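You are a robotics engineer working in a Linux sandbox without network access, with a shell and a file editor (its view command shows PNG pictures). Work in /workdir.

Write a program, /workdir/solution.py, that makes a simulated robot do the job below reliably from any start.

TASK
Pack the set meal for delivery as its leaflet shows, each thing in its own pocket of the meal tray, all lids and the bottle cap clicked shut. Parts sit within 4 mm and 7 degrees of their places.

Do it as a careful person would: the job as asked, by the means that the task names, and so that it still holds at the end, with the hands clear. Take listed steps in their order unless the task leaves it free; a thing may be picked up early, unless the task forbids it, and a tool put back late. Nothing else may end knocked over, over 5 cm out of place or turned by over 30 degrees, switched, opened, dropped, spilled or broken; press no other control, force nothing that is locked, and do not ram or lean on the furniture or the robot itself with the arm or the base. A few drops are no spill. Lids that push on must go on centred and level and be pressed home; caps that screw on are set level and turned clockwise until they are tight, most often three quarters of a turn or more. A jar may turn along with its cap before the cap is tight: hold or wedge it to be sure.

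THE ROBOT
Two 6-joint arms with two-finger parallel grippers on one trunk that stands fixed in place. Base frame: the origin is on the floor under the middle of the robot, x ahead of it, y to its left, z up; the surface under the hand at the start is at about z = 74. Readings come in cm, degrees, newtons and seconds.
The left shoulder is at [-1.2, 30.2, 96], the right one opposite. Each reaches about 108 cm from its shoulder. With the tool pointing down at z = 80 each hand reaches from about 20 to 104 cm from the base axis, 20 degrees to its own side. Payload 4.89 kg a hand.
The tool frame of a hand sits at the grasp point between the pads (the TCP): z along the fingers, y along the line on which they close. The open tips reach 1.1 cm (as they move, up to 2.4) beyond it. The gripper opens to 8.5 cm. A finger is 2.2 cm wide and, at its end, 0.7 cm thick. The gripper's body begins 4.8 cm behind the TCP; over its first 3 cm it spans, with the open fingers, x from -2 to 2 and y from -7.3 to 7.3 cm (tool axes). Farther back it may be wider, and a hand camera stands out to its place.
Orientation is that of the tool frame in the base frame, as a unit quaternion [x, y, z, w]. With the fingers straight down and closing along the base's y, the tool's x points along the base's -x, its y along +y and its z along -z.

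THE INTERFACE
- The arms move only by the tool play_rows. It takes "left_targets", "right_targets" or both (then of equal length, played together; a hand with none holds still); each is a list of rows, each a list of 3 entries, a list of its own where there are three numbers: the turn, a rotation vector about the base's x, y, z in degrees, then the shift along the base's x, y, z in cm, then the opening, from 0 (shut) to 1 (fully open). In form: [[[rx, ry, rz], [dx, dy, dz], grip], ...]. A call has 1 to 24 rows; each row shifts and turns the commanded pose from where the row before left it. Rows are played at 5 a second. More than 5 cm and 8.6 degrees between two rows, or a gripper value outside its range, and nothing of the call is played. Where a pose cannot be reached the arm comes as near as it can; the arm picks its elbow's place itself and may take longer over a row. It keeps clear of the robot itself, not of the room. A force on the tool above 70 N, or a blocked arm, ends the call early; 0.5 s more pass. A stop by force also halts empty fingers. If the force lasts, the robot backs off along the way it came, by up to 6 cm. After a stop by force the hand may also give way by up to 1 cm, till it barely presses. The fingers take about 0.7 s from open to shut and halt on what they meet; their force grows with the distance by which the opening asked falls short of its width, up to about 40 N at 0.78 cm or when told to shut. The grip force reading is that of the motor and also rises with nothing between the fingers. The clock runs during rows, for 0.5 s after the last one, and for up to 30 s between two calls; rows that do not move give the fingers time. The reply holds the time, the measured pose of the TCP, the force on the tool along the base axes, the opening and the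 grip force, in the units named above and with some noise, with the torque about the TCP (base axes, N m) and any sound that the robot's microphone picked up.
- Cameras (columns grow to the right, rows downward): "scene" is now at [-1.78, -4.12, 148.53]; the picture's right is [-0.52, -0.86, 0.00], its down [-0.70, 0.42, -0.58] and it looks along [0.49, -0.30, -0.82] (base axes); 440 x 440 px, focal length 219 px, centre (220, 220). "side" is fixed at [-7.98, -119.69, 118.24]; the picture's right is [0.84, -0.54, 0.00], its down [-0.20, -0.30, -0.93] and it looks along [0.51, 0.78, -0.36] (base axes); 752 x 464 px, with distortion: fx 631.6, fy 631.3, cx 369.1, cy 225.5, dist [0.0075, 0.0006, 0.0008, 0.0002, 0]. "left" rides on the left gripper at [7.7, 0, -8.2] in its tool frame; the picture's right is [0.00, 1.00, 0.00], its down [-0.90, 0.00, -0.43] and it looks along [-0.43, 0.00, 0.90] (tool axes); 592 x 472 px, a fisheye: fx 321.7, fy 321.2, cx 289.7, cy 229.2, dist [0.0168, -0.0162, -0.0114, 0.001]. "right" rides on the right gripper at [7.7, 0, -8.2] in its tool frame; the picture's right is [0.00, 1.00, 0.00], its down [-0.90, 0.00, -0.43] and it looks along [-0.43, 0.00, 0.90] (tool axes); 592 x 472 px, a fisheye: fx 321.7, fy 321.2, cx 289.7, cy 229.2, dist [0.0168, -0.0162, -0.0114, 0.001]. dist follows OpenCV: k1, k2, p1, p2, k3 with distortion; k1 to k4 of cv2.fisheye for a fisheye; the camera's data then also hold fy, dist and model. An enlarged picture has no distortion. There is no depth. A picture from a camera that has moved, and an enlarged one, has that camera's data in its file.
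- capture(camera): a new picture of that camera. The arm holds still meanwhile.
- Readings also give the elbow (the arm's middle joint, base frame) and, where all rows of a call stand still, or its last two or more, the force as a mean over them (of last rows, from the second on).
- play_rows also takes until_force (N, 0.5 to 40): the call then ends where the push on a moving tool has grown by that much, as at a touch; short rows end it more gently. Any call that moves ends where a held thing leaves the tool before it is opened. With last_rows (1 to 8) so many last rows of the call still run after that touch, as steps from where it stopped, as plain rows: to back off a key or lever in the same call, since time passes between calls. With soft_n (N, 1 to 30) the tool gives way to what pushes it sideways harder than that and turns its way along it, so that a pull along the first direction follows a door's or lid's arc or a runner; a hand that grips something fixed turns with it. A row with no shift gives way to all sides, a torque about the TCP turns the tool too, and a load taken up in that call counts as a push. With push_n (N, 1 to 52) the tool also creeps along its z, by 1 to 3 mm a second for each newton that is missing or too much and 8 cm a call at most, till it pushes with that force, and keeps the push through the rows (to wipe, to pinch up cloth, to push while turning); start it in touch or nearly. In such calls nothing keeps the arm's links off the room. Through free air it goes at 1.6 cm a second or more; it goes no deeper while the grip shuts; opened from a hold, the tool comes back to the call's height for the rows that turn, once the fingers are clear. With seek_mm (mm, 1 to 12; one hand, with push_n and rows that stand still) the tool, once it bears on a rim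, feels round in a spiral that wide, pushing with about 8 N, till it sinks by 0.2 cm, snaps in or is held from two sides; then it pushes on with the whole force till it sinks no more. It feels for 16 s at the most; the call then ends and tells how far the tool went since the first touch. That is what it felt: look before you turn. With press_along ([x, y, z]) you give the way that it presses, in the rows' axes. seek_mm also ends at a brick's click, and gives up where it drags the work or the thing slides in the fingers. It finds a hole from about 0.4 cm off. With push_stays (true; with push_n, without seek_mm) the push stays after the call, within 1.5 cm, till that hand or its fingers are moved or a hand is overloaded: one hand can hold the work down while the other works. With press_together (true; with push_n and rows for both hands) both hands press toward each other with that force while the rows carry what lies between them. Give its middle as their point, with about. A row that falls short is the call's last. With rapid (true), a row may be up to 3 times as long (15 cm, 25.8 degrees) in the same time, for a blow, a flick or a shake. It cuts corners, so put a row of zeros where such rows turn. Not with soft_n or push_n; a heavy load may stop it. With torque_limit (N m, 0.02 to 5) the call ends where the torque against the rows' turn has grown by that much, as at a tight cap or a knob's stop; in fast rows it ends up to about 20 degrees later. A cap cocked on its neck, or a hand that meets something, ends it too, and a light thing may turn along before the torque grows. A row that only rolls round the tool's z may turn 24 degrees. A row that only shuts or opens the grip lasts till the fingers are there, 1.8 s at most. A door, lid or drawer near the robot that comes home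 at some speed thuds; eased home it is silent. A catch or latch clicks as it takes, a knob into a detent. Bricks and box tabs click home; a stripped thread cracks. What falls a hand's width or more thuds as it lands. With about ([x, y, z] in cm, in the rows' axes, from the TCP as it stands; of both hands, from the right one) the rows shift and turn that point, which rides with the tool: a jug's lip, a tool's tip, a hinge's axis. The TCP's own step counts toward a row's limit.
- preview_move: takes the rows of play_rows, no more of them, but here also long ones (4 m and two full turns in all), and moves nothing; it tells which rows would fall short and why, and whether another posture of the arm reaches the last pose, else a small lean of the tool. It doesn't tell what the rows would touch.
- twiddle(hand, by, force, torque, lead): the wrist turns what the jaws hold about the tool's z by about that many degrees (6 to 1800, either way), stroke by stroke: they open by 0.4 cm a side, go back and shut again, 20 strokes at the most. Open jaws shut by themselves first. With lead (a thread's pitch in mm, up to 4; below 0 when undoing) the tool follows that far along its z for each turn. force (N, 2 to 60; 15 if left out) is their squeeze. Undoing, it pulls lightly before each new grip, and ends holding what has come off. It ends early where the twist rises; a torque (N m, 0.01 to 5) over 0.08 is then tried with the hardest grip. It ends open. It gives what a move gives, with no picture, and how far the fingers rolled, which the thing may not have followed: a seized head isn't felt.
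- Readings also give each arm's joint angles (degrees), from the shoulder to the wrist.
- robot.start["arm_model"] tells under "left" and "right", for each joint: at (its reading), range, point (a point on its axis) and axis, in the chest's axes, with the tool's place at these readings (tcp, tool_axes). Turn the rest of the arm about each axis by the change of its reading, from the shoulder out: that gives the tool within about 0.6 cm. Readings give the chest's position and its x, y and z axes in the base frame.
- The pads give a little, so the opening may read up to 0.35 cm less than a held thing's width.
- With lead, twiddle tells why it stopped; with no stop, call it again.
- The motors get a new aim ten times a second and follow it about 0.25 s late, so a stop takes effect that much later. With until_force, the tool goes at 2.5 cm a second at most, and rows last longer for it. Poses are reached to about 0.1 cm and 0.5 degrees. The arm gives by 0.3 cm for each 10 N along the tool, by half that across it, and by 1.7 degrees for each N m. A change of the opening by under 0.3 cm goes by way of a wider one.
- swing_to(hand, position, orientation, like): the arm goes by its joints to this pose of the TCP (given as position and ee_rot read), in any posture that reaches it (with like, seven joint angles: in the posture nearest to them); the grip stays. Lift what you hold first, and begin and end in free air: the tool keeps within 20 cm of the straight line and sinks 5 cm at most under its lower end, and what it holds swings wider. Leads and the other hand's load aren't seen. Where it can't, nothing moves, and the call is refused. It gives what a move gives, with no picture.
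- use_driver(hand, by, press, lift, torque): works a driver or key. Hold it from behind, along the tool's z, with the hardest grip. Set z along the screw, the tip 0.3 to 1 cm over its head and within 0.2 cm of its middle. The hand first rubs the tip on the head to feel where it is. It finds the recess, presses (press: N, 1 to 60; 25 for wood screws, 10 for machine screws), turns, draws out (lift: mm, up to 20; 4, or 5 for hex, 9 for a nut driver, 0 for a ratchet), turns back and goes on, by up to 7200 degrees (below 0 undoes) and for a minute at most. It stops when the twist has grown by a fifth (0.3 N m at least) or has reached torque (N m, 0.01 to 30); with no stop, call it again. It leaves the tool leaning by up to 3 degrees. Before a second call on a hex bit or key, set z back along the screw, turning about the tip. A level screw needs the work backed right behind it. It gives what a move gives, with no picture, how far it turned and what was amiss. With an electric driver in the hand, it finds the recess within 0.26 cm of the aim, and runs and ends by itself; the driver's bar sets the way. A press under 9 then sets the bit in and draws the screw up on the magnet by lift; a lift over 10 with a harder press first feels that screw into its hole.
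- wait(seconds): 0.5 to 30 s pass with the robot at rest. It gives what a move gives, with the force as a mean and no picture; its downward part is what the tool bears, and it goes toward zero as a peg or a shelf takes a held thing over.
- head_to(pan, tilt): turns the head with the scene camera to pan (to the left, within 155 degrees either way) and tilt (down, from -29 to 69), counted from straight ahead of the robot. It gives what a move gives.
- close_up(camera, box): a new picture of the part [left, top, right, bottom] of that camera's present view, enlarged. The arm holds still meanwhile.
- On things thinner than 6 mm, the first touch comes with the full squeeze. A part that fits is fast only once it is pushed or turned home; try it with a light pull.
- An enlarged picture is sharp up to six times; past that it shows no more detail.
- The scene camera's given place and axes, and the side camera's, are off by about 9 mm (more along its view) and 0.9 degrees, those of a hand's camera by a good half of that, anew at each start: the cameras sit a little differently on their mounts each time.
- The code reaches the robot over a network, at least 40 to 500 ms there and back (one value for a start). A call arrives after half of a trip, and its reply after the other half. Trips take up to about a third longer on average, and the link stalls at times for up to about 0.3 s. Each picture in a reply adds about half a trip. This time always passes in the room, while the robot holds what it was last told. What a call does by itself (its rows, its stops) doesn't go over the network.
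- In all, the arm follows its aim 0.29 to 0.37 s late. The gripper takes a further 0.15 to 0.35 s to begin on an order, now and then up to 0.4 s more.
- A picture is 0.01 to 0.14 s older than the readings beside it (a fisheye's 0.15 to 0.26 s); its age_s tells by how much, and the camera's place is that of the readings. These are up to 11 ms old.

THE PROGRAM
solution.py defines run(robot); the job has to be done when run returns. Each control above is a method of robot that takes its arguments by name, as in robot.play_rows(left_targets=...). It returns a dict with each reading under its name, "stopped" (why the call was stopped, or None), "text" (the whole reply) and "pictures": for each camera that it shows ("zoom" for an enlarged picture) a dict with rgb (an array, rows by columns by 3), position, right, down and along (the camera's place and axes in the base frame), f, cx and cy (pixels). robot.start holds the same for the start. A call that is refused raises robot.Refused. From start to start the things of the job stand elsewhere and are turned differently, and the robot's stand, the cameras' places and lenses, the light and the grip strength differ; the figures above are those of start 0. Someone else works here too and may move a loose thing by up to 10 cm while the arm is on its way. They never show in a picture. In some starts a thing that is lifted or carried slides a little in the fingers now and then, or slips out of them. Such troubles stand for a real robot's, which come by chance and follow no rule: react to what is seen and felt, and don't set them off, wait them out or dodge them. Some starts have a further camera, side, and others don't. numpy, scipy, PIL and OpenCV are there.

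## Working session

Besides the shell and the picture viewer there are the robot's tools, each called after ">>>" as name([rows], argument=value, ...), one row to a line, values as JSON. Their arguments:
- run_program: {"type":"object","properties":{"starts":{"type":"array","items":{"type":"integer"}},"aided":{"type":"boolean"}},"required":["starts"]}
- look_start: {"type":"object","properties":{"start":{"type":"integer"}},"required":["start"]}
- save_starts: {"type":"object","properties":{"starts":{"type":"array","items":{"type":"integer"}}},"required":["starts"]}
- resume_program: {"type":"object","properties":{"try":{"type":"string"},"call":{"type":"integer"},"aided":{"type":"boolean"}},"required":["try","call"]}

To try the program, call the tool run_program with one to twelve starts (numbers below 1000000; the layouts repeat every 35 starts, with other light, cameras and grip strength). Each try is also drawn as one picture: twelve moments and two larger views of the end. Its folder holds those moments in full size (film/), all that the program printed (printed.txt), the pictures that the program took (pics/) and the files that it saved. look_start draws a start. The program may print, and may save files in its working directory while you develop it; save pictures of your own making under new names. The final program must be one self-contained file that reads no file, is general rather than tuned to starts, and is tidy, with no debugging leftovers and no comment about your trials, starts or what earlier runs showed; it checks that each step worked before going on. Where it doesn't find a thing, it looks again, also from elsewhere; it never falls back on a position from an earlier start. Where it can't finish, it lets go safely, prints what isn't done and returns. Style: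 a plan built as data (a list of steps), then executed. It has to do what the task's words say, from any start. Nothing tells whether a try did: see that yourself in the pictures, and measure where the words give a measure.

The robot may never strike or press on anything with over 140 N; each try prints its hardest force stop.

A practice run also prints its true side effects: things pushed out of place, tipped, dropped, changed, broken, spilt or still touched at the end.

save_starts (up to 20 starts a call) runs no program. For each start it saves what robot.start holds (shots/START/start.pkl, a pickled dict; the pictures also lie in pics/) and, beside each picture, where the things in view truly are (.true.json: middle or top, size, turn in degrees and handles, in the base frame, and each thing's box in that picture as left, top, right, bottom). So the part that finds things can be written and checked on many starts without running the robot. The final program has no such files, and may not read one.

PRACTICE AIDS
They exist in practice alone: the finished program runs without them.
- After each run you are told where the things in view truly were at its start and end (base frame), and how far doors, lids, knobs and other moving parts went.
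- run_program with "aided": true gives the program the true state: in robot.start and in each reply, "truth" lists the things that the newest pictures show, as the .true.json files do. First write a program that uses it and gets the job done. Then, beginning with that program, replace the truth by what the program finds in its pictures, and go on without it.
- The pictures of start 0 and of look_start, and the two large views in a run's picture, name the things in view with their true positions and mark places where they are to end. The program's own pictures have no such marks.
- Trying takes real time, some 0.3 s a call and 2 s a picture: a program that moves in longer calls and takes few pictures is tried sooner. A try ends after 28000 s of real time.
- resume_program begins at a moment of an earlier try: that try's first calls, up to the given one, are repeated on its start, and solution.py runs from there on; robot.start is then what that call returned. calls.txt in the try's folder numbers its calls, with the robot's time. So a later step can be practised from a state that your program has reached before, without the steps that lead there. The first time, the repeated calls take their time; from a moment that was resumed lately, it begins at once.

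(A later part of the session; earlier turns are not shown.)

View /tmp/a.png

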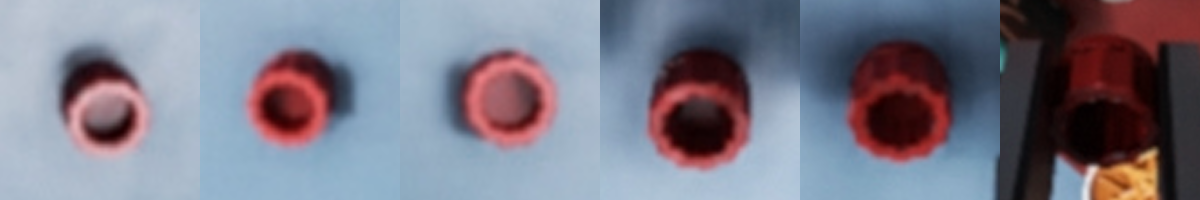

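```bash
cd /workdir && ls && wc -l src/*.py && cat build.sh && cat src/a_head.py
```

```text
__pycache__
an.sh
build.sh
core.py
dev.py
ed.py
fl.sh
lg.sh
lint.py
mont.py
old
pics
rings.pkl
runs
sh.py
shots
solution.py
src
start0
t1.py
t2.py
t3.py
t4.py
t5.py
t6.py
t_bias.py
t_c2.py
t_col.py
t_crop.py
t_fall0.py
t_far.py
t_far2.py
t_far3.py
t_far4.py
t_far5.py
t_far6.py
t_feat.py
t_fill.py
t_find.py
t_fit.py
t_held.py
t_hull.py
t_mos.py
t_mos2.py
t_moved.py
t_plan.py
t_ring.py
t_ring2.py
t_roll.py
t_roll2.py
t_route.py
t_seek.py
t_show.py
t_slides.py
t_stat.py
t_tray.py
t_z.py
truth.py
xlib.py
   184 src/a_head.py
   178 src/b_geom.py
   265 src/c_view.py
   277 src/d_find.py
   111 src/d_find2.py
   188 src/e_arm.py
   106 src/f_room.py
   188 src/g_plan.py
   502 src/h_work.py
    64 src/z_dbg.py
    30 src/z_drop.py
  2093 total
cd /workdir; cat src/[a-h]_*.py src/z_dbg.py > core.py; cp core.py solution.py; [ -n "$1" ] && cat src/z_drop.py >> solution.py; true
"""Pack the set meal into its tray, in the order that the leaflet shows.

Lengths are in cm, angles in degrees, forces in N, all in the robot's base frame.
"""
from contextlib import contextmanager, suppress
from copy import copy, deepcopy
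from dataclasses import dataclass, replace
from functools import cache
from itertools import product

import cv2
import numpy as np
from scipy import ndimage
from scipy.optimize import least_squares
from scipy.spatial.transform import Rotation

HANDS = ("left", "right")
TABLE = 74.0

# The tray in its own frame: x to the right and y away from someone who reads its lettering.
TRAY_SIZE = (30.0, 25.3)
TRAY_TOP = 1.6
TRAY_CORNER = 0.9
POCKET_FLOOR = 0.4


@dataclass(frozen=True)
class Pocket:
    x: float
    y: float
    length: float
    width: float = 0.0  # 0 for a round pocket
    turn: float = 0.0


POCKETS = {
    "kimchi": Pocket(-10.8, 8.95, 4.86),
    "radish": Pocket(-3.6, 8.95, 4.86),
    "spinach": Pocket(3.6, 8.95, 4.86),
    "beans": Pocket(10.8, 8.95, 4.86),
    "carrot": Pocket(11.6, 1.35, 4.86),
    "rice": Pocket(-9.0, 1.35, 9.88, 5.08),
    "omelette": Pocket(2.6, 1.35, 9.88, 5.08),
    "roll": Pocket(-7.2, -5.45, 13.48, 4.28),
    "yoghurt": Pocket(3.5, -5.45, 3.95),
    "soy": Pocket(8.2, -5.45, 2.55),
    "seaweed": Pocket(12.4, -6.05, 5.39, 2.45, 90.0),
    "cutlery": Pocket(-3.0, -10.45, 20.39, 2.68),
}


@dataclass(frozen=True)
class Colour:
    """Ranges of hue, saturation, lightness against the table's, and share of the table's own tint."""
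    hue: tuple = None
    saturation: tuple = (-9, 9)
    light: tuple = (-9, 9)
    tint: tuple = (-9, 9)


@dataclass(frozen=True)
class Face:
    """A level section of a thing by which it is spotted."""
    z: float
    length: float
    width: float
    colour: Colour
    crisp: float = 0.5  # how much its outline counts against its colour
    apart: float = 1.0  # how surely that colour is absent round it


ANY, LIGHTER, DARKER = range(3)


@dataclass(frozen=True)
class Ring:
    """A level edge by which a thing is measured; `side` says where it shows: "near", "far" or "all"."""
    z: float
    length: float
    width: float = 0.0
    corner: float = 0.0
    side: str = "all"
    inside: int = ANY  # how it looks inside the ring, against outside
    bulge: float = 0.0  # the radius of a rounded edge that has this ring as its core


@dataclass(frozen=True)
class Kind:
    name: str
    length: float
    width: float  # 0 for a round thing
    height: float
    hold: float  # height of the fingertips over its foot
    widest: tuple  # the heights between which the pads touch it
    faces: tuple
    rings: tuple
    count: int = 1
    sink: float = TRAY_TOP - POCKET_FLOOR  # how far it goes down into its pocket, or over what it closes
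    see_through: bool = False
    sides: tuple = ()  # upright sections, each as long as the thing is across, by which it is spotted when it lies

    def corners(self, margin=0.0):
        """Points round its foot and its top, in its own frame."""
        rim = outline(self.length + 2 * margin, self.width and self.width + 2 * margin, step=1.5)[0]
        return np.vstack([lift3(rim, 0.0), lift3(rim, self.height + margin)])

    def span(self, turn):
        """Its width between fingers that stand at this turn from its long axis."""
        return self.width if self.width and abs(wrap(turn, 180)) < 60 else self.length


def cup(name, colour):
    rings = (Ring(3.8, 5.17, inside=LIGHTER), Ring(3.79, 4.855, inside=DARKER), Ring(3.25, 4.99, side="near", inside=LIGHTER),
             Ring(0.15, 4.4, side="near"))
    return Kind(name, 5.1, 0, 3.8, 1.8, (3.0, 3.8), (Face(3.8, 4.9, 0, colour),), rings)


def tub(name, colour):
    rings = (Ring(3.8, 10.08, 5.255, 0.6, inside=LIGHTER), Ring(3.76, 9.79, 4.995, 0.5, inside=DARKER))
    return Kind(name, 10.0, 5.2, 3.8, 1.8, (3.0, 3.8), (Face(3.8, 10.0, 5.2, colour),), rings)


def lid(name, long, wide, count):
    def ring(z, less, side, inside):
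        return Ring(z, long - less, wide and wide - less, 0.15, side, inside)

    smoky = Colour(tint=(-0.3, 0.9), saturation=(-1, 0.27), light=(-0.5, 0.45))
    rings = (ring(1.0, 0.02, "far", ANY), ring(0.85, 0.14, "far", DARKER),
             ring(0.81, 0.0, "near", LIGHTER), ring(0.05, 0.06, "near", DARKER))
    return Kind(name, long, wide, 1.0, 0.15, (0.0, 1.0), (Face(1.0, long, wide, smoky, 0.8, 0.0),), rings, count, 0.8, True)


PALE = Colour(saturation=(-1, 0.13), light=(0.04, 9), tint=(-9, 0.5))
DARK = Colour(saturation=(-1, 0.3), light=(-9, -0.25), tint=(-9, 0.4))
WHITE = Colour(saturation=(-1, 0.2), light=(-0.05, 9), tint=(-9, 0.6))
PINK = Colour((-60, 20), (0.04, 0.6), (-0.5, 9))
TEAL = Colour((167, 205), (0.2, 9))
KINDS = {kind.name: kind for kind in (
    cup("kimchi", Colour((-39, -5), (0.25, 9))),
    cup("carrot", Colour((-73, -39), (0.25, 9))),
    cup("radish", Colour((-105, -73), (0.25, 9))),
    cup("spinach", Colour((-155, -107), (0.25, 9))),
    cup("beans", DARK),
    tub("rice", PALE),
    tub("omelette", Colour((-115, -55), (0.07, 0.45), (-0.05, 9))),
    lid("cup lid", 5.7, 0, 5),
    lid("tub lid", 10.68, 5.88, 2),
    Kind("roll", 12.8, 4.0, 3.8, 1.5, (1.5, 2.6), (Face(2.8, 12.6, 3.8, PALE, 0.3, 0.7),),
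         (Ring(2.47, 10.2, 1.4, side="far", bulge=1.3),)),
    Kind("yoghurt", 3.8, 0, 7.5, 3.2, (3.2, 5.3), (Face(7.5, 2.4, 0, Colour((-170, -125), (0.45, 9))),),
         (Ring(7.52, 2.42), Ring(0.16, 3.78, side="near")),
         sides=(Face(2.7, 3.9, 5.4, PINK), Face(6.9, 2.4, 1.2, PINK))),
    Kind("soy", 2.4, 0, 5.0, 1.6, (1.6, 3.2), (Face(2.2, 2.5, 0, DARK, 0.2), Face(4.8, 1.2, 0, WHITE)),
         (Ring(4.83, 1.09), Ring(3.95, 1.13, side="near", inside=LIGHTER), Ring(3.45, 2.41), Ring(0.0, 2.42, side="near")),
         sides=(Face(1.8, 2.5, 3.6, DARK), Face(4.4, 1.15, 0.9, WHITE))),
    Kind("seaweed", 5.2, 2.2, 4.5, 2.0, (2.0, 4.2), (Face(4.4, 5.1, 2.1, TEAL, 0.6), Face(2.2, 5.2, 2.2, TEAL, 0.1)),
         (Ring(4.41, 5.05, 2.15, 0.3, "far"), Ring(0.2, 5.03, 1.99, 0.3, "near")), sides=(Face(2.25, 5.15, 4.45, TEAL, 0.7),)),
    Kind("cutlery", 20.0, 2.4, 2.2, 1.3, (1.3, 2.2), (Face(2.2, 20.0, 2.4, Colour((-92, -52), (0.13, 9))),),
         (Ring(2.15, 19.9, 2.35, 0.3),)),
    Kind("cap", 1.75, 0, 1.3, 0.2, (0.2, 1.3), (Face(1.2, 1.7, 0, Colour((-25, 20), (0.25, 9)), 0.35),),
         (Ring(1.3, 1.71, side="far"), Ring(1.3, 1.71, side="near", inside=LIGHTER), Ring(0.0, 1.74, side="near")), sink=1.0),
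)}


@dataclass(frozen=True)
class Step:
    """Put a thing of this kind into its pocket, or press it onto the packed thing named by `onto`."""
    kind: str
    onto: str = ""

    def __str__(self):
        return f"{self.kind} onto {self.onto}" if self.onto else f"{self.kind} into its pocket"


CUPS, TUBS = ("kimchi", "radish", "spinach", "beans", "carrot"), ("rice", "omelette")
PLAN = [
    *(Step(name) for name in CUPS),
    *(Step("cup lid", onto=name) for name in CUPS),
    *(Step(name) for name in TUBS),
    *(Step("tub lid", onto=name) for name in TUBS),
    *(Step(name) for name in ("roll", "yoghurt", "soy", "seaweed")),
    Step("cap", onto="soy"),
    Step("cutlery"),
]
```

```bash
cd /workdir && cat src/h_work.py
```

```text
# ---------------------------------------------------------------- the job

TRIES = 6
NUDGES = ((0, 0), (0, 0), (0.12, 0.07), (-0.12, -0.07))  # along and across a seat, for one aim after another


class Missing(Trouble):
    """A thing has to be looked for about this place; it may have fallen there."""

    def __init__(self, reason, xy, fallen=False):
        super().__init__(reason)
        self.xy, self.fallen = xy, fallen


def coverage(view, pose, points):
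    """How well the camera that took this view would see the points with its hand in another pose."""
    move = view.tool @ pose.inverse()
    points = move.carry(points)
    way = view.place - points
    return view.sample(points[None])[1][0] * np.clip((way @ move.axes[:, 2] / length(way) - 0.6) / 0.25, 0, 1)


def between_pads(tool, thing):
    """The thing's pose in the tool frame once the pads have centred and squared it."""
    across = tool.axes[:2, 1]
    squared = replace(thing, xy=thing.xy - across * ((thing.xy - tool.place[:2]) @ across),
                      yaw=thing.yaw + wrap(tool.yaw - thing.yaw, 90))
    return tool.inverse() @ squared.pose


def is_seated(pose, seat):
    """Whether a thing in this pose lies level on the bottom of its seat."""
    foot = pose.carry(seat.kind.corners())[:len(seat.hull()) // 2]
    return bool(np.abs(foot[:, 2] - seat.foot).max() < 0.25 and seat.gap(foot[:, :2]).max() < 0.45)


class Packer:
    def __init__(self, robot):
        self.link = Link(robot)
        self.arms = [Arm(self.link, hand) for hand in HANDS]
        self.room, self.out = None, list(self.arms)

    # ---- moving

    def park(self, arm):
        side = 20 if arm.hand == "left" else -20
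        arm.opening = FULL_OPENING if arm.pose.place[2] > HIGH - 1 else arm.opening
        arm.follow(route(self.room, arm, Pose.of(lift3(arm.base[:2] + 34 * heading(side), HIGH), 0)))
        self.out.remove(arm)

    def travel(self, arm, goal):
        for other in [other for other in self.out if other is not arm]:
            self.park(other)
        self.out = [arm]
        arm.follow(route(self.room, arm, goal), rest=2)

    # ---- looking

    def find_tray(self):
        """Spots the tray in the first pictures or, failing that, with the head turned to one side after another."""
        views = [arm.first_view for arm in self.arms] + [View(self.link.robot.start, "scene")]
        for pan in (0, 35, -35, 70, -70, None):
            tray, score = max((spot_tray([view], np.array([60.0, 0.0]), 60, TABLE + TRAY_TOP) for view in views), key=lambda s: s[1])
            note('tray', tray.xy, tray.yaw, score)  #dbg
            if score > LEAST_TRAY_MATCH:
                return tray
            if pan is not None:
                self.link.call("head_to", pan=pan, tilt=50)
                views = [View(self.link.robot.capture(camera="scene"), "scene")]
        raise Trouble("the tray is not in sight")

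    def calibrate(self, arm):
        """Views of the tray from all round give its pose, and show how the camera really sits on the hand."""
        room, known, views = self.room, self.room.tray, []
        outward = bearing(room.tray.xy - arm.base[:2])
        for turn, rise, lean, back in ((0, 30, 0, 6), (-70, 14, 0, 2), (-120, 26, 0, 2), (120, 26, 12, 2), (70, 14, -10, 2)):
            place = lift3(room.tray.xy - back * heading(outward + turn), TABLE + rise)
            self.travel(arm, arm.within_reach(Pose.of(place, outward + turn, lean)))
            views.append(arm.look())
            if len(views) == 1:
                room.tray = spot_tray(views, room.tray.xy, 8, room.tray.top)[0]
        tray, arm.mount, share, _ = fit_tray(views, room.tray, mount=arm.mount, spans=(1.2, 0.8, 0.5, 0.25, 0.15, 0.15))
        note('calibrated', arm.hand, tray.xy, tray.yaw, arm.mount, share)  #dbg
        if any(other.calibrated for other in self.arms) and length(known.xy - tray.xy) < 0.6:
            arm.bias, tray = lift3(known.xy - tray.xy, 0.0), known
        room.tray, arm.calibrated = tray, share > 0.5
        return views

    def look_over(self, cells, had, most):
        """Takes the views that add most to what has been seen of these points."""
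        room, options, chosen = self.room, [], []
        arms = [arm for arm in self.arms if arm.calibrated]
        for xy in room.grid.xy[::8, ::8].reshape(-1, 2):
            for arm in arms:
                outward = bearing(xy - arm.base[:2])
                beyond = room.depth[room.grid.index(np.array([xy, xy + 12 * heading(outward)]))]
                nearest = min(length(xy - other.base[:2]) for other in arms)
                if beyond[0] < -12 or beyond[1] < -4 or length(cells[:, :2] - xy).min() > 25 or length(xy - arm.base[:2]) > nearest + 15:
                    continue
                for turn, lean in ((0, 0), (80, 0), (-80, 0), (155, 25), (-155, 25)):
                    pose = Pose.of(lift3(xy, HIGH), outward + turn, lean)
                    if arm.reaches(pose):
                        options.append((arm, pose, coverage(arm.first_view, pose, cells)))
        while options and len(chosen) < most:
            arm, pose, cover = max(options, key=lambda option: option[2] @ 0.35 ** had)
            if cover @ 0.35 ** had < min(4.0, 0.05 * len(cells)):
                break
            had = had + cover
            chosen.append((arm, pose))
            options = [option for option in options if length(option[1].place - pose.place) > 10]
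        views = []
        for arm in sorted(arms, key=lambda arm: arm not in self.out):
            poses = [pose for owner, pose in chosen if owner is arm]
            while poses:
                pose = poses.pop(int(np.argmin([arm.strides(pose, ROW_SHIFT) for pose in poses])))
                self.travel(arm, pose)
                if arm.opening < FULL_OPENING:
                    arm.set_opening(FULL_OPENING)
                views.append(arm.look())
        return views

    def lacking(self):
        """The kinds, each as often as it is lacking, that are neither packed nor known to stand somewhere."""
        kinds = [KINDS[step.kind] for step in PLAN if step not in self.room.done]
        for thing in self.room.loose:
            kinds.remove(thing.kind)
        return kinds

    def spot(self, views, centre, radius):
        room, grid = self.room, Grid(centre, radius + 10, 0.25)
        allowed = (room.tray.gap(grid.xy) > 0.5) & (length(grid.xy - centre) < radius) & (room.depth[room.grid.index(grid.xy)] > -8)
        candidates = spot_things(views, set(self.lacking()), grid, TABLE, allowed)
        room.loose += choose_apart(candidates, self.lacking(), room.loose)
        note('spotted', [(t.kind.name, t.xy.round(1).tolist(), round(t.score, 2)) for t in room.loose], 'lacking', [k.name for k in self.lacking()])  #dbg

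    def cells(self, centre, radius):
        room = self.room
        wanted = (room.depth > -3) & (length(room.grid.xy - centre) < radius) & (room.tray.gap(room.grid.xy) > 0)
        return lift3(room.grid.xy[::3, ::3][wanted[::3, ::3]], TABLE + 2)

    def survey(self):
        self.room = Room(self.find_tray())
        room, views = self.room, []
        for arm in self.arms:
            self.park(arm)
        arms = sorted(self.arms, key=lambda arm: length(room.tray.xy - arm.base[:2]))
        for arm in arms:
            if arm is arms[0] or length(room.tray.xy - arm.base[:2]) < 88:
                views += self.calibrate(arm)
        room.trace_table(views)
        cells = self.cells(room.tray.xy, WORK_RADIUS - 6)
        views += self.look_over(cells, sum(coverage(view, view.tool, cells) for view in views), 18)
        for arm in arms:
            own = [view for view in views if view.camera == arm.hand]
            if own:
                arm.cast = colour_cast(own)
                for view in own:
                    view.rebalance(arm.cast)
        room.trace_table(views)
        self.spot(views, room.tray.xy, WORK_RADIUS)
        room.trace_table(views)
        room.carve(views, [arm.base for arm in arms])
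        dump_room(self)  #dbg

    def search(self, centre, radius):
        cells = self.cells(centre, radius)
        self.spot(self.look_over(cells, np.zeros(len(cells)), 4 if radius < 20 else 18), centre, radius)

    def look_round(self, centre):
        """Close views of a place from all sides."""
        arms = [arm for arm in self.arms if arm.calibrated]
        arm = min(arms, key=lambda arm: length(centre - arm.base[:2]) - 10 * (arm in self.out))
        outward, views = bearing(centre - arm.base[:2]), []
        for turn, lean in ((-145, 0), (-72, 0), (0, 0), (72, 0), (145, 0)):
            pose = arm.within_reach(Pose.of(lift3(centre, TABLE + 16), outward + turn, lean))
            pose = pose.at_height(max(pose.place[2], self.room.passing_heights(arm, pose)))
            self.travel(arm, arm.within_reach(pose))
            if arm.opening < FULL_OPENING:
                arm.set_opening(FULL_OPENING)
            views.append(arm.look())
        return views

    def hide_things(self, view, tray):
        """Leaves the meal's things out of a view, the packed ones where they would be in this tray."""
        room = copy(self.room)
        room.tray = tray
        for thing in room.packed + room.loose:
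            view.hide(thing.kind, thing.pose, 0.05)
        return view

    def track_tray(self, arm, view, focus):
        """Measures the tray anew; says whether it was about where it had been, and looks for it if not."""
        room, views = self.room, []
        tray, _, share, count = fit_tray([self.hide_things(view, room.tray)], room.tray, focus)
        note('  tray', tray.xy - room.tray.xy, round(tray.yaw - room.tray.yaw, 2), round(share, 2), count)  #dbg
        if share > 0.4 and count > 15:
            room.tray = tray
            return True
        for turn in (-60, 60, 0, -120, 120):
            yaw = bearing(room.tray.xy - arm.base[:2]) + turn
            self.travel(arm, arm.within_reach(Pose.of(lift3(room.tray.xy + 2 * heading(yaw), TABLE + 24), yaw)))
            views.append(arm.look())
            if len(views) > 1:
                rough = spot_tray(views, room.tray.xy, 14, room.tray.top)[0]
                cleared = [self.hide_things(deepcopy(view), rough) for view in views]
                tray, _, share, count = fit_tray(cleared, rough, spans=(1.2, 0.8, 0.5, 0.25, 0.15))
                note('!! tray sought', tray.xy - room.tray.xy, round(tray.yaw - room.tray.yaw, 2), round(share, 2), count)  #dbg
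                if share > 0.42 and count > 80:
                    room.tray = tray
                    return False
        raise Trouble("the tray was not found again")

    # ---- handling

    def measure(self, arm, thing, wary):
        """Measures a loose thing from close by, and returns how far it stands from where it was believed to be."""
        view = arm.look()
        seen = fit_standing(view, thing, 2.6, 8.0)
        tag('pick', thing, seen)  #dbg
        if seen.score < LEAST_FIT or wary and not fills_its_place(view, seen):
            self.room.loose.remove(thing)
            raise Missing(f"the {thing.kind.name} was not where it had been", thing.xy)
        shift, thing.xy, thing.yaw = length(seen.xy - thing.xy), seen.xy, seen.yaw
        return shift

    def draw_nearer(self, thing):
        """Presses the shut fingers on a thing that no grasp reaches, and slides it over the table."""
        arm, pose, shift = best_slide(self.room, self.arms, thing)
        note('== slide', thing.kind.name, arm.hand, pose.place, pose.yaw, pose.lean, shift)  #dbg
        arm.opening = FULL_OPENING
        self.travel(arm, arm.within_reach(pose.raised(4.0)))
        if self.measure(arm, thing, True) < 1.0:
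            arm.set_opening(0.0)
            arm.follow([pose.raised(1.0)], 1.5)
            if arm.lower(pose.place[2] - 1.0, 3.0, 0.25):
                felt('touched', arm, pose)  #dbg
                arm.play(arm.rows_through([arm.pose.shifted(shift)], 0.6), push_n=7.0, press_along=[0, 0, -1])
            felt('slid', arm, pose)  #dbg
            arm.follow([arm.within_reach(arm.pose.raised(4.0))])
            self.room.loose.remove(thing)
            self.search(thing.xy + shift[:2], 14.0)

    def pick(self, grasp, wary):
        """Grips a thing; returns False if it stands elsewhere than believed, so that the grasp has to be planned anew."""
        arm, thing = grasp.arm, grasp.thing
        arm.opening = grasp.opening
        self.travel(arm, (thing.pose @ grasp.pose).raised(grasp.rise))
        if self.measure(arm, thing, wary) > 1.0:
            return False
        if self.grip(grasp):
            return True
        self.room.loose.remove(thing)
        raise Missing(f"the {thing.kind.name} was not gripped", thing.xy)

    def grip(self, grasp):
        """Goes down round the thing and shuts the fingers; says whether they hold it, else backs off."""
        arm, thing, goal = grasp.arm, grasp.thing, grasp.thing.pose @ grasp.pose
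        arm.settle(goal.at_height(arm.pose.place[2]), 0.15)
        if not arm.lower(goal.place[2] + 0.05, 6.0, 0.5):
            arm.settle(goal, 0.15)
            arm.set_opening(0.0)
            note('  gripped', arm.width, grasp.span, arm.force, (goal.inverse() @ arm.pose).place)  #dbg
            if abs(arm.width - grasp.span) < 0.45:
                arm.load = Load(thing.kind, between_pads(arm.pose, thing), arm.width)
                self.room.loose.remove(thing)
                return True
            arm.set_opening(max(grasp.opening, arm.width + 0.5))
        arm.follow([goal.raised(grasp.rise)])
        return False

    def lookout(self, arm, goal):
        """A pose over the goal from which the camera sees the seat, past the load or through it."""
        kind = arm.load.kind
        wide = kind.width or kind.length
        for rise in np.arange(1.5 if kind.see_through else 3.0, 12, 1.5):
            if kind.see_through:
                shifts = [(0.0, 0.0)]
            elif kind.width:
                shifts = [(0.0, side * (1.3 * wide + 0.6)) for side in (1, -1)]
            else:
                shifts = [(max(wide + 0.3 - rise * np.tan(np.radians(36 - goal.lean)), 0.0), 0.0)]
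            poses = [goal.shifted(lift3(turn2(goal.yaw) @ shift, kind.sink + rise)) for shift in shifts]
            for pose in sorted(poses, key=lambda pose: length(pose.place[:2] - self.room.tray.xy)):
                if arm.reaches(pose) and self.room.clearance(arm, pose, arm.width, arm.load) > 0.8:
                    return pose
        return arm.within_reach(goal.raised(kind.sink + 5.0))

    def aim(self, arm, step, nudge):
        """Measures the load and its seat in one picture; returns the tool's pose that seats it, or None to look anew."""
        room, load = self.room, arm.load
        seat = room.seat(step)
        stand, cost = best_release(room, arm, load, seat)
        if cost == np.inf:
            raise Trouble(f"the {step.kind} cannot be put in place as it is held")
        self.travel(arm, self.lookout(arm, stand @ load.pose.inverse()))
        view, expected = arm.look(), arm.pose @ load.pose
        pose, score = fit_held(view, load.kind, expected)
        if score < LEAST_FIT:
            raise Trouble(f"the {step.kind} does not sit properly in the fingers")
        load.pose = arm.pose.inverse() @ pose
        view.hide(load.kind, pose, 0.1)
        below = step.onto and fit_standing(view, room.seat(Step(step.onto)), 0.3, 2.0)
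        if step.onto: tag('below', room.seat(Step(step.onto)), below)  #dbg
        slid = length(pose.carry(load.kind.corners()) - expected.carry(load.kind.corners())).max() > 0.8
        if not self.track_tray(arm, view, seat.xy) or slid:
            return None
        target = below if below and below.score > LEAST_FIT else room.seat(step)
        target = replace(seat, xy=target.xy + turn2(target.yaw) @ nudge,
                         yaw=target.yaw + bearing(stand.axes[:2, 0]) - seat.yaw)
        return target.pose @ load.pose.inverse()

    def insert(self, arm, step, goal):
        """Lowers the load into its seat and presses a lid till it clicks; says whether it went home, else backs off."""
        kind, floor, clicks = arm.load.kind, goal.place[2], self.link.clicks

        def short():
            return arm.pose.place[2] - floor

        def home():
            return self.link.clicks > clicks if step.onto else short() < 0.25

        hover = goal.raised(kind.sink + 0.3)
        arm.follow([goal.at_height(arm.pose.place[2]), hover], 2.0, 0)
        arm.settle(hover, 0.05)
        felt('hover', arm, goal)  #dbg
        arm.lower(floor - 0.5, min(12.0, 65 / kind.length), 0.25)
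        felt('lowered', arm, goal)  #dbg
        if short() > kind.sink - 0.3 and kind.length < 7:
            arm.play([STILL] * 2, push_n=15.0, seek_mm=3.0, press_along=[0, 0, -1])
            felt('sought', arm, goal)  #dbg
        if (home() or short() > -0.2) and short() < kind.sink - 0.3:
            for force in (20.0, 32.0) if step.onto else (10.0,):
                if not home():
                    arm.lower(floor - 0.3 - 0.03 * force, force, 0.2)
                    felt('pressed', arm, goal)  #dbg
            if home() or abs(short()) < (0.2 if step.onto else 0.3 if kind.length > 7 else 0.45):
                return True
        arm.follow([arm.pose.at_height(floor + kind.sink + 1.0)], 1.0, 0)
        return False

    def release(self, arm, gap, rise):
        """Opens the fingers by this gap on each side and draws the hand straight up."""
        arm.load = None
        arm.set_opening(min(arm.width + 2 * gap, FULL_OPENING))
        arm.follow([arm.within_reach(arm.pose.raised(rise))], 1.5, 2)

    def place(self, arm, step):
        clicks = self.link.clicks
        for nudge in NUDGES:
            goal = self.aim(arm, step, nudge)
            if goal and self.insert(arm, step, goal):
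                break
        else:
            raise Trouble(f"the {step.kind} would not go home")
        seat = self.room.seat(step)
        self.release(arm, RELEASE_GAP, look_rise(seat.kind))
        seen = fit_standing(arm.look(), seat, 0.8, 6.0)
        tag('placed', seat, seen)  #dbg
        if self.link.clicks == clicks if step.onto else seen.score < LEAST_FIT:
            raise Missing(f"the {step.kind} may not be in its place", seat.xy, True)
        self.room.done.append(step)

    def set_down(self, arm, stops):
        """Leaves the load on the table, at the first of these places."""
        load, stop = arm.load, next(stops, None)
        if not stop:
            raise Trouble(f"there is no free place for the {load.kind.name}")
        goal = best_release(self.room, arm, load, stop)[0] @ load.pose.inverse()
        note('  set down at', stop.xy, stop.yaw)  #dbg
        self.travel(arm, goal.raised(2.0))
        arm.lower(goal.place[2] - 1.0, 4.0, 0.25)
        self.release(arm, 0.7, look_rise(load.kind))
        self.room.loose.append(stop)

    def let_go(self, arm, seat):
        """Frees the hand after a mishap: a load goes onto the table nearby, and the fingers leave what they touch."""
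        with suppress(Trouble):
            if arm.load:
                self.set_down(arm, stopovers(self.room, arm, arm.load, arm.pose.place[:2], seat))
                self.room.loose.pop()
                return
        with suppress(Trouble):
            if arm.load:
                arm.lower(TABLE, 4.0, 0.5)
            self.release(arm, 0.5, 6.0)

    @contextmanager
    def carrying(self, arm, seat):
        """Whatever goes wrong with a load leaves the hand free and the thing to be looked for."""
        try:
            yield
        except Missing:
            raise
        except Trouble as trouble:
            note('!!', trouble, arm.pose.place, arm.width)  #dbg
            behind = 0 if arm.load else 5.0 * arm.course
            self.let_go(arm, seat)
            raise Missing(str(trouble), arm.pose.place[:2] - behind, True) from trouble

    def move_nearer(self, arm, seat):
        """Leaves the load on the table where one grasp will do to pack it."""
        stops = stopovers(self.room, arm, arm.load, arm.pose.place[:2], seat)
        self.set_down(arm, (stop for stop in stops if best_grasp(self.room, self.arms, stop, seat)))

    def recover(self, step, centre):
        """Finds a thing that has fallen. If it leans or lies, or rests on something, it is stood on the table again."""
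        room, kind, seat = self.room, KINDS[step.kind], self.room.seat(step)
        pose = find_fallen(self.look_round(centre), kind, centre, room.loose + room.packed)
        if not pose:
            return
        if is_seated(pose, seat):
            room.done.append(step)
            return
        if pose.axes[2, 2] > np.cos(np.radians(8)) and pose.place[2] < TABLE + 0.5 and room.tray.gap(pose.place[:2]) > 0:
            room.loose.append(Thing(kind, pose.place[:2], float(bearing(pose.axes[:2, 0])), TABLE))
            return
        arm, goal, span, opening = rescue_grasp(room, self.arms, kind, pose)
        note('  rescue', arm.hand, goal.place, 'yaw %.0f lean %.0f roll %.2f' % (goal.yaw, goal.lean, goal.axes[2, 1]), span, opening)  #dbg
        above = goal.shifted(-look_rise(kind) * goal.axes[:, 2])
        self.travel(arm, arm.within_reach(above.raised(3.0)))
        arm.opening = opening
        arm.follow([above], rest=4)
        arm.look()  #dbg
        if arm.feel(goal, 5.0, 0.3):
            arm.follow([arm.pose.raised(0.1)])
        arm.set_opening(0.0)
        felt('rescued w %.2f' % arm.width, arm, goal)  #dbg
        with self.carrying(arm, seat):
            if abs(arm.width - span) > 0.6:
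                raise Trouble(f"the fallen {kind.name} was not gripped")
            arm.load = Load(kind, arm.pose.inverse() @ pose, arm.width)
            arm.follow([arm.pose.raised(2.5)], 0.8, 0)
            arm.look()  #dbg
            self.move_nearer(arm, seat)

    def attempt(self, step, wary):
        """Packs the step's thing or, if no single grasp will do for that, moves it to a better place."""
        room, seat = self.room, self.room.seat(step)
        things = [thing for thing in room.loose if thing.kind is seat.kind]
        direct = [grasp for grasp in (best_grasp(room, self.arms, thing, seat) for thing in things) if grasp]
        grasps = direct or [grasp for grasp in (best_grasp(room, self.arms, thing) for thing in things) if grasp]
        if not grasps:
            return self.draw_nearer(things[0])
        grasp = min(grasps, key=lambda grasp: grasp.cost + 0.3 * (grasp.arm not in self.out))
        arm = grasp.arm
        note('==', step, 'RELAY' * (not direct), arm.hand, 'lean %.0f' % grasp.pose.lean, 'turn %.0f' % grasp.pose.yaw, grasp.pose.place, 'cost %.2f' % grasp.cost, 't', self.link.reading['time_s'])  #dbg
        if self.pick(grasp, wary):
            with self.carrying(arm, seat):
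                if direct:
                    self.place(arm, step)
                else:
                    self.move_nearer(arm, seat)

    def carry_out(self, step):
        """Tries a step till it is done. A lost thing is looked for where it was last, and then everywhere."""
        room, kind, lost = self.room, KINDS[step.kind], None
        for count in range(TRIES):
            try:
                if lost and lost.fallen:
                    self.recover(step, lost.xy)
                    if step in room.done:
                        return
                if lost and kind in self.lacking():
                    self.search(lost.xy, 14.0)
                lost = None
                if all(thing.kind is not kind for thing in room.loose):
                    self.search(room.tray.xy, WORK_RADIUS)
                if all(thing.kind is not kind for thing in room.loose):
                    raise OutOfReach(f"the {step.kind} is not in sight")
                self.attempt(step, count == 0)
            except Trouble as trouble:
                print(f"{step}: {trouble}")
                note('!!', trouble)  #dbg
                if isinstance(trouble, OutOfReach):
                    return
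                lost = trouble if isinstance(trouble, Missing) else None
            if step in room.done:
                return

    def work_through(self, plan):
        """Carries out the steps that are still to do, but presses no lid onto a thing that is not packed."""
        for step in plan:
            if step not in self.room.done and (not step.onto or Step(step.onto) in self.room.done):
                self.carry_out(step)


def run(robot):
    packer = Packer(robot)
    try:
        packer.survey()
        packer.work_through(PLAN)
        if len(packer.room.done) < len(PLAN):
            packer.room.loose.clear()
            packer.work_through(PLAN)
        for arm in list(packer.out):
            packer.park(arm)
    except Trouble as trouble:
        print(f"Stopped: {trouble}")
    left = [str(step) for step in PLAN if not packer.room or step not in packer.room.done]
    print("Not done: " + ", ".join(left) if left else "The meal is packed.")
```

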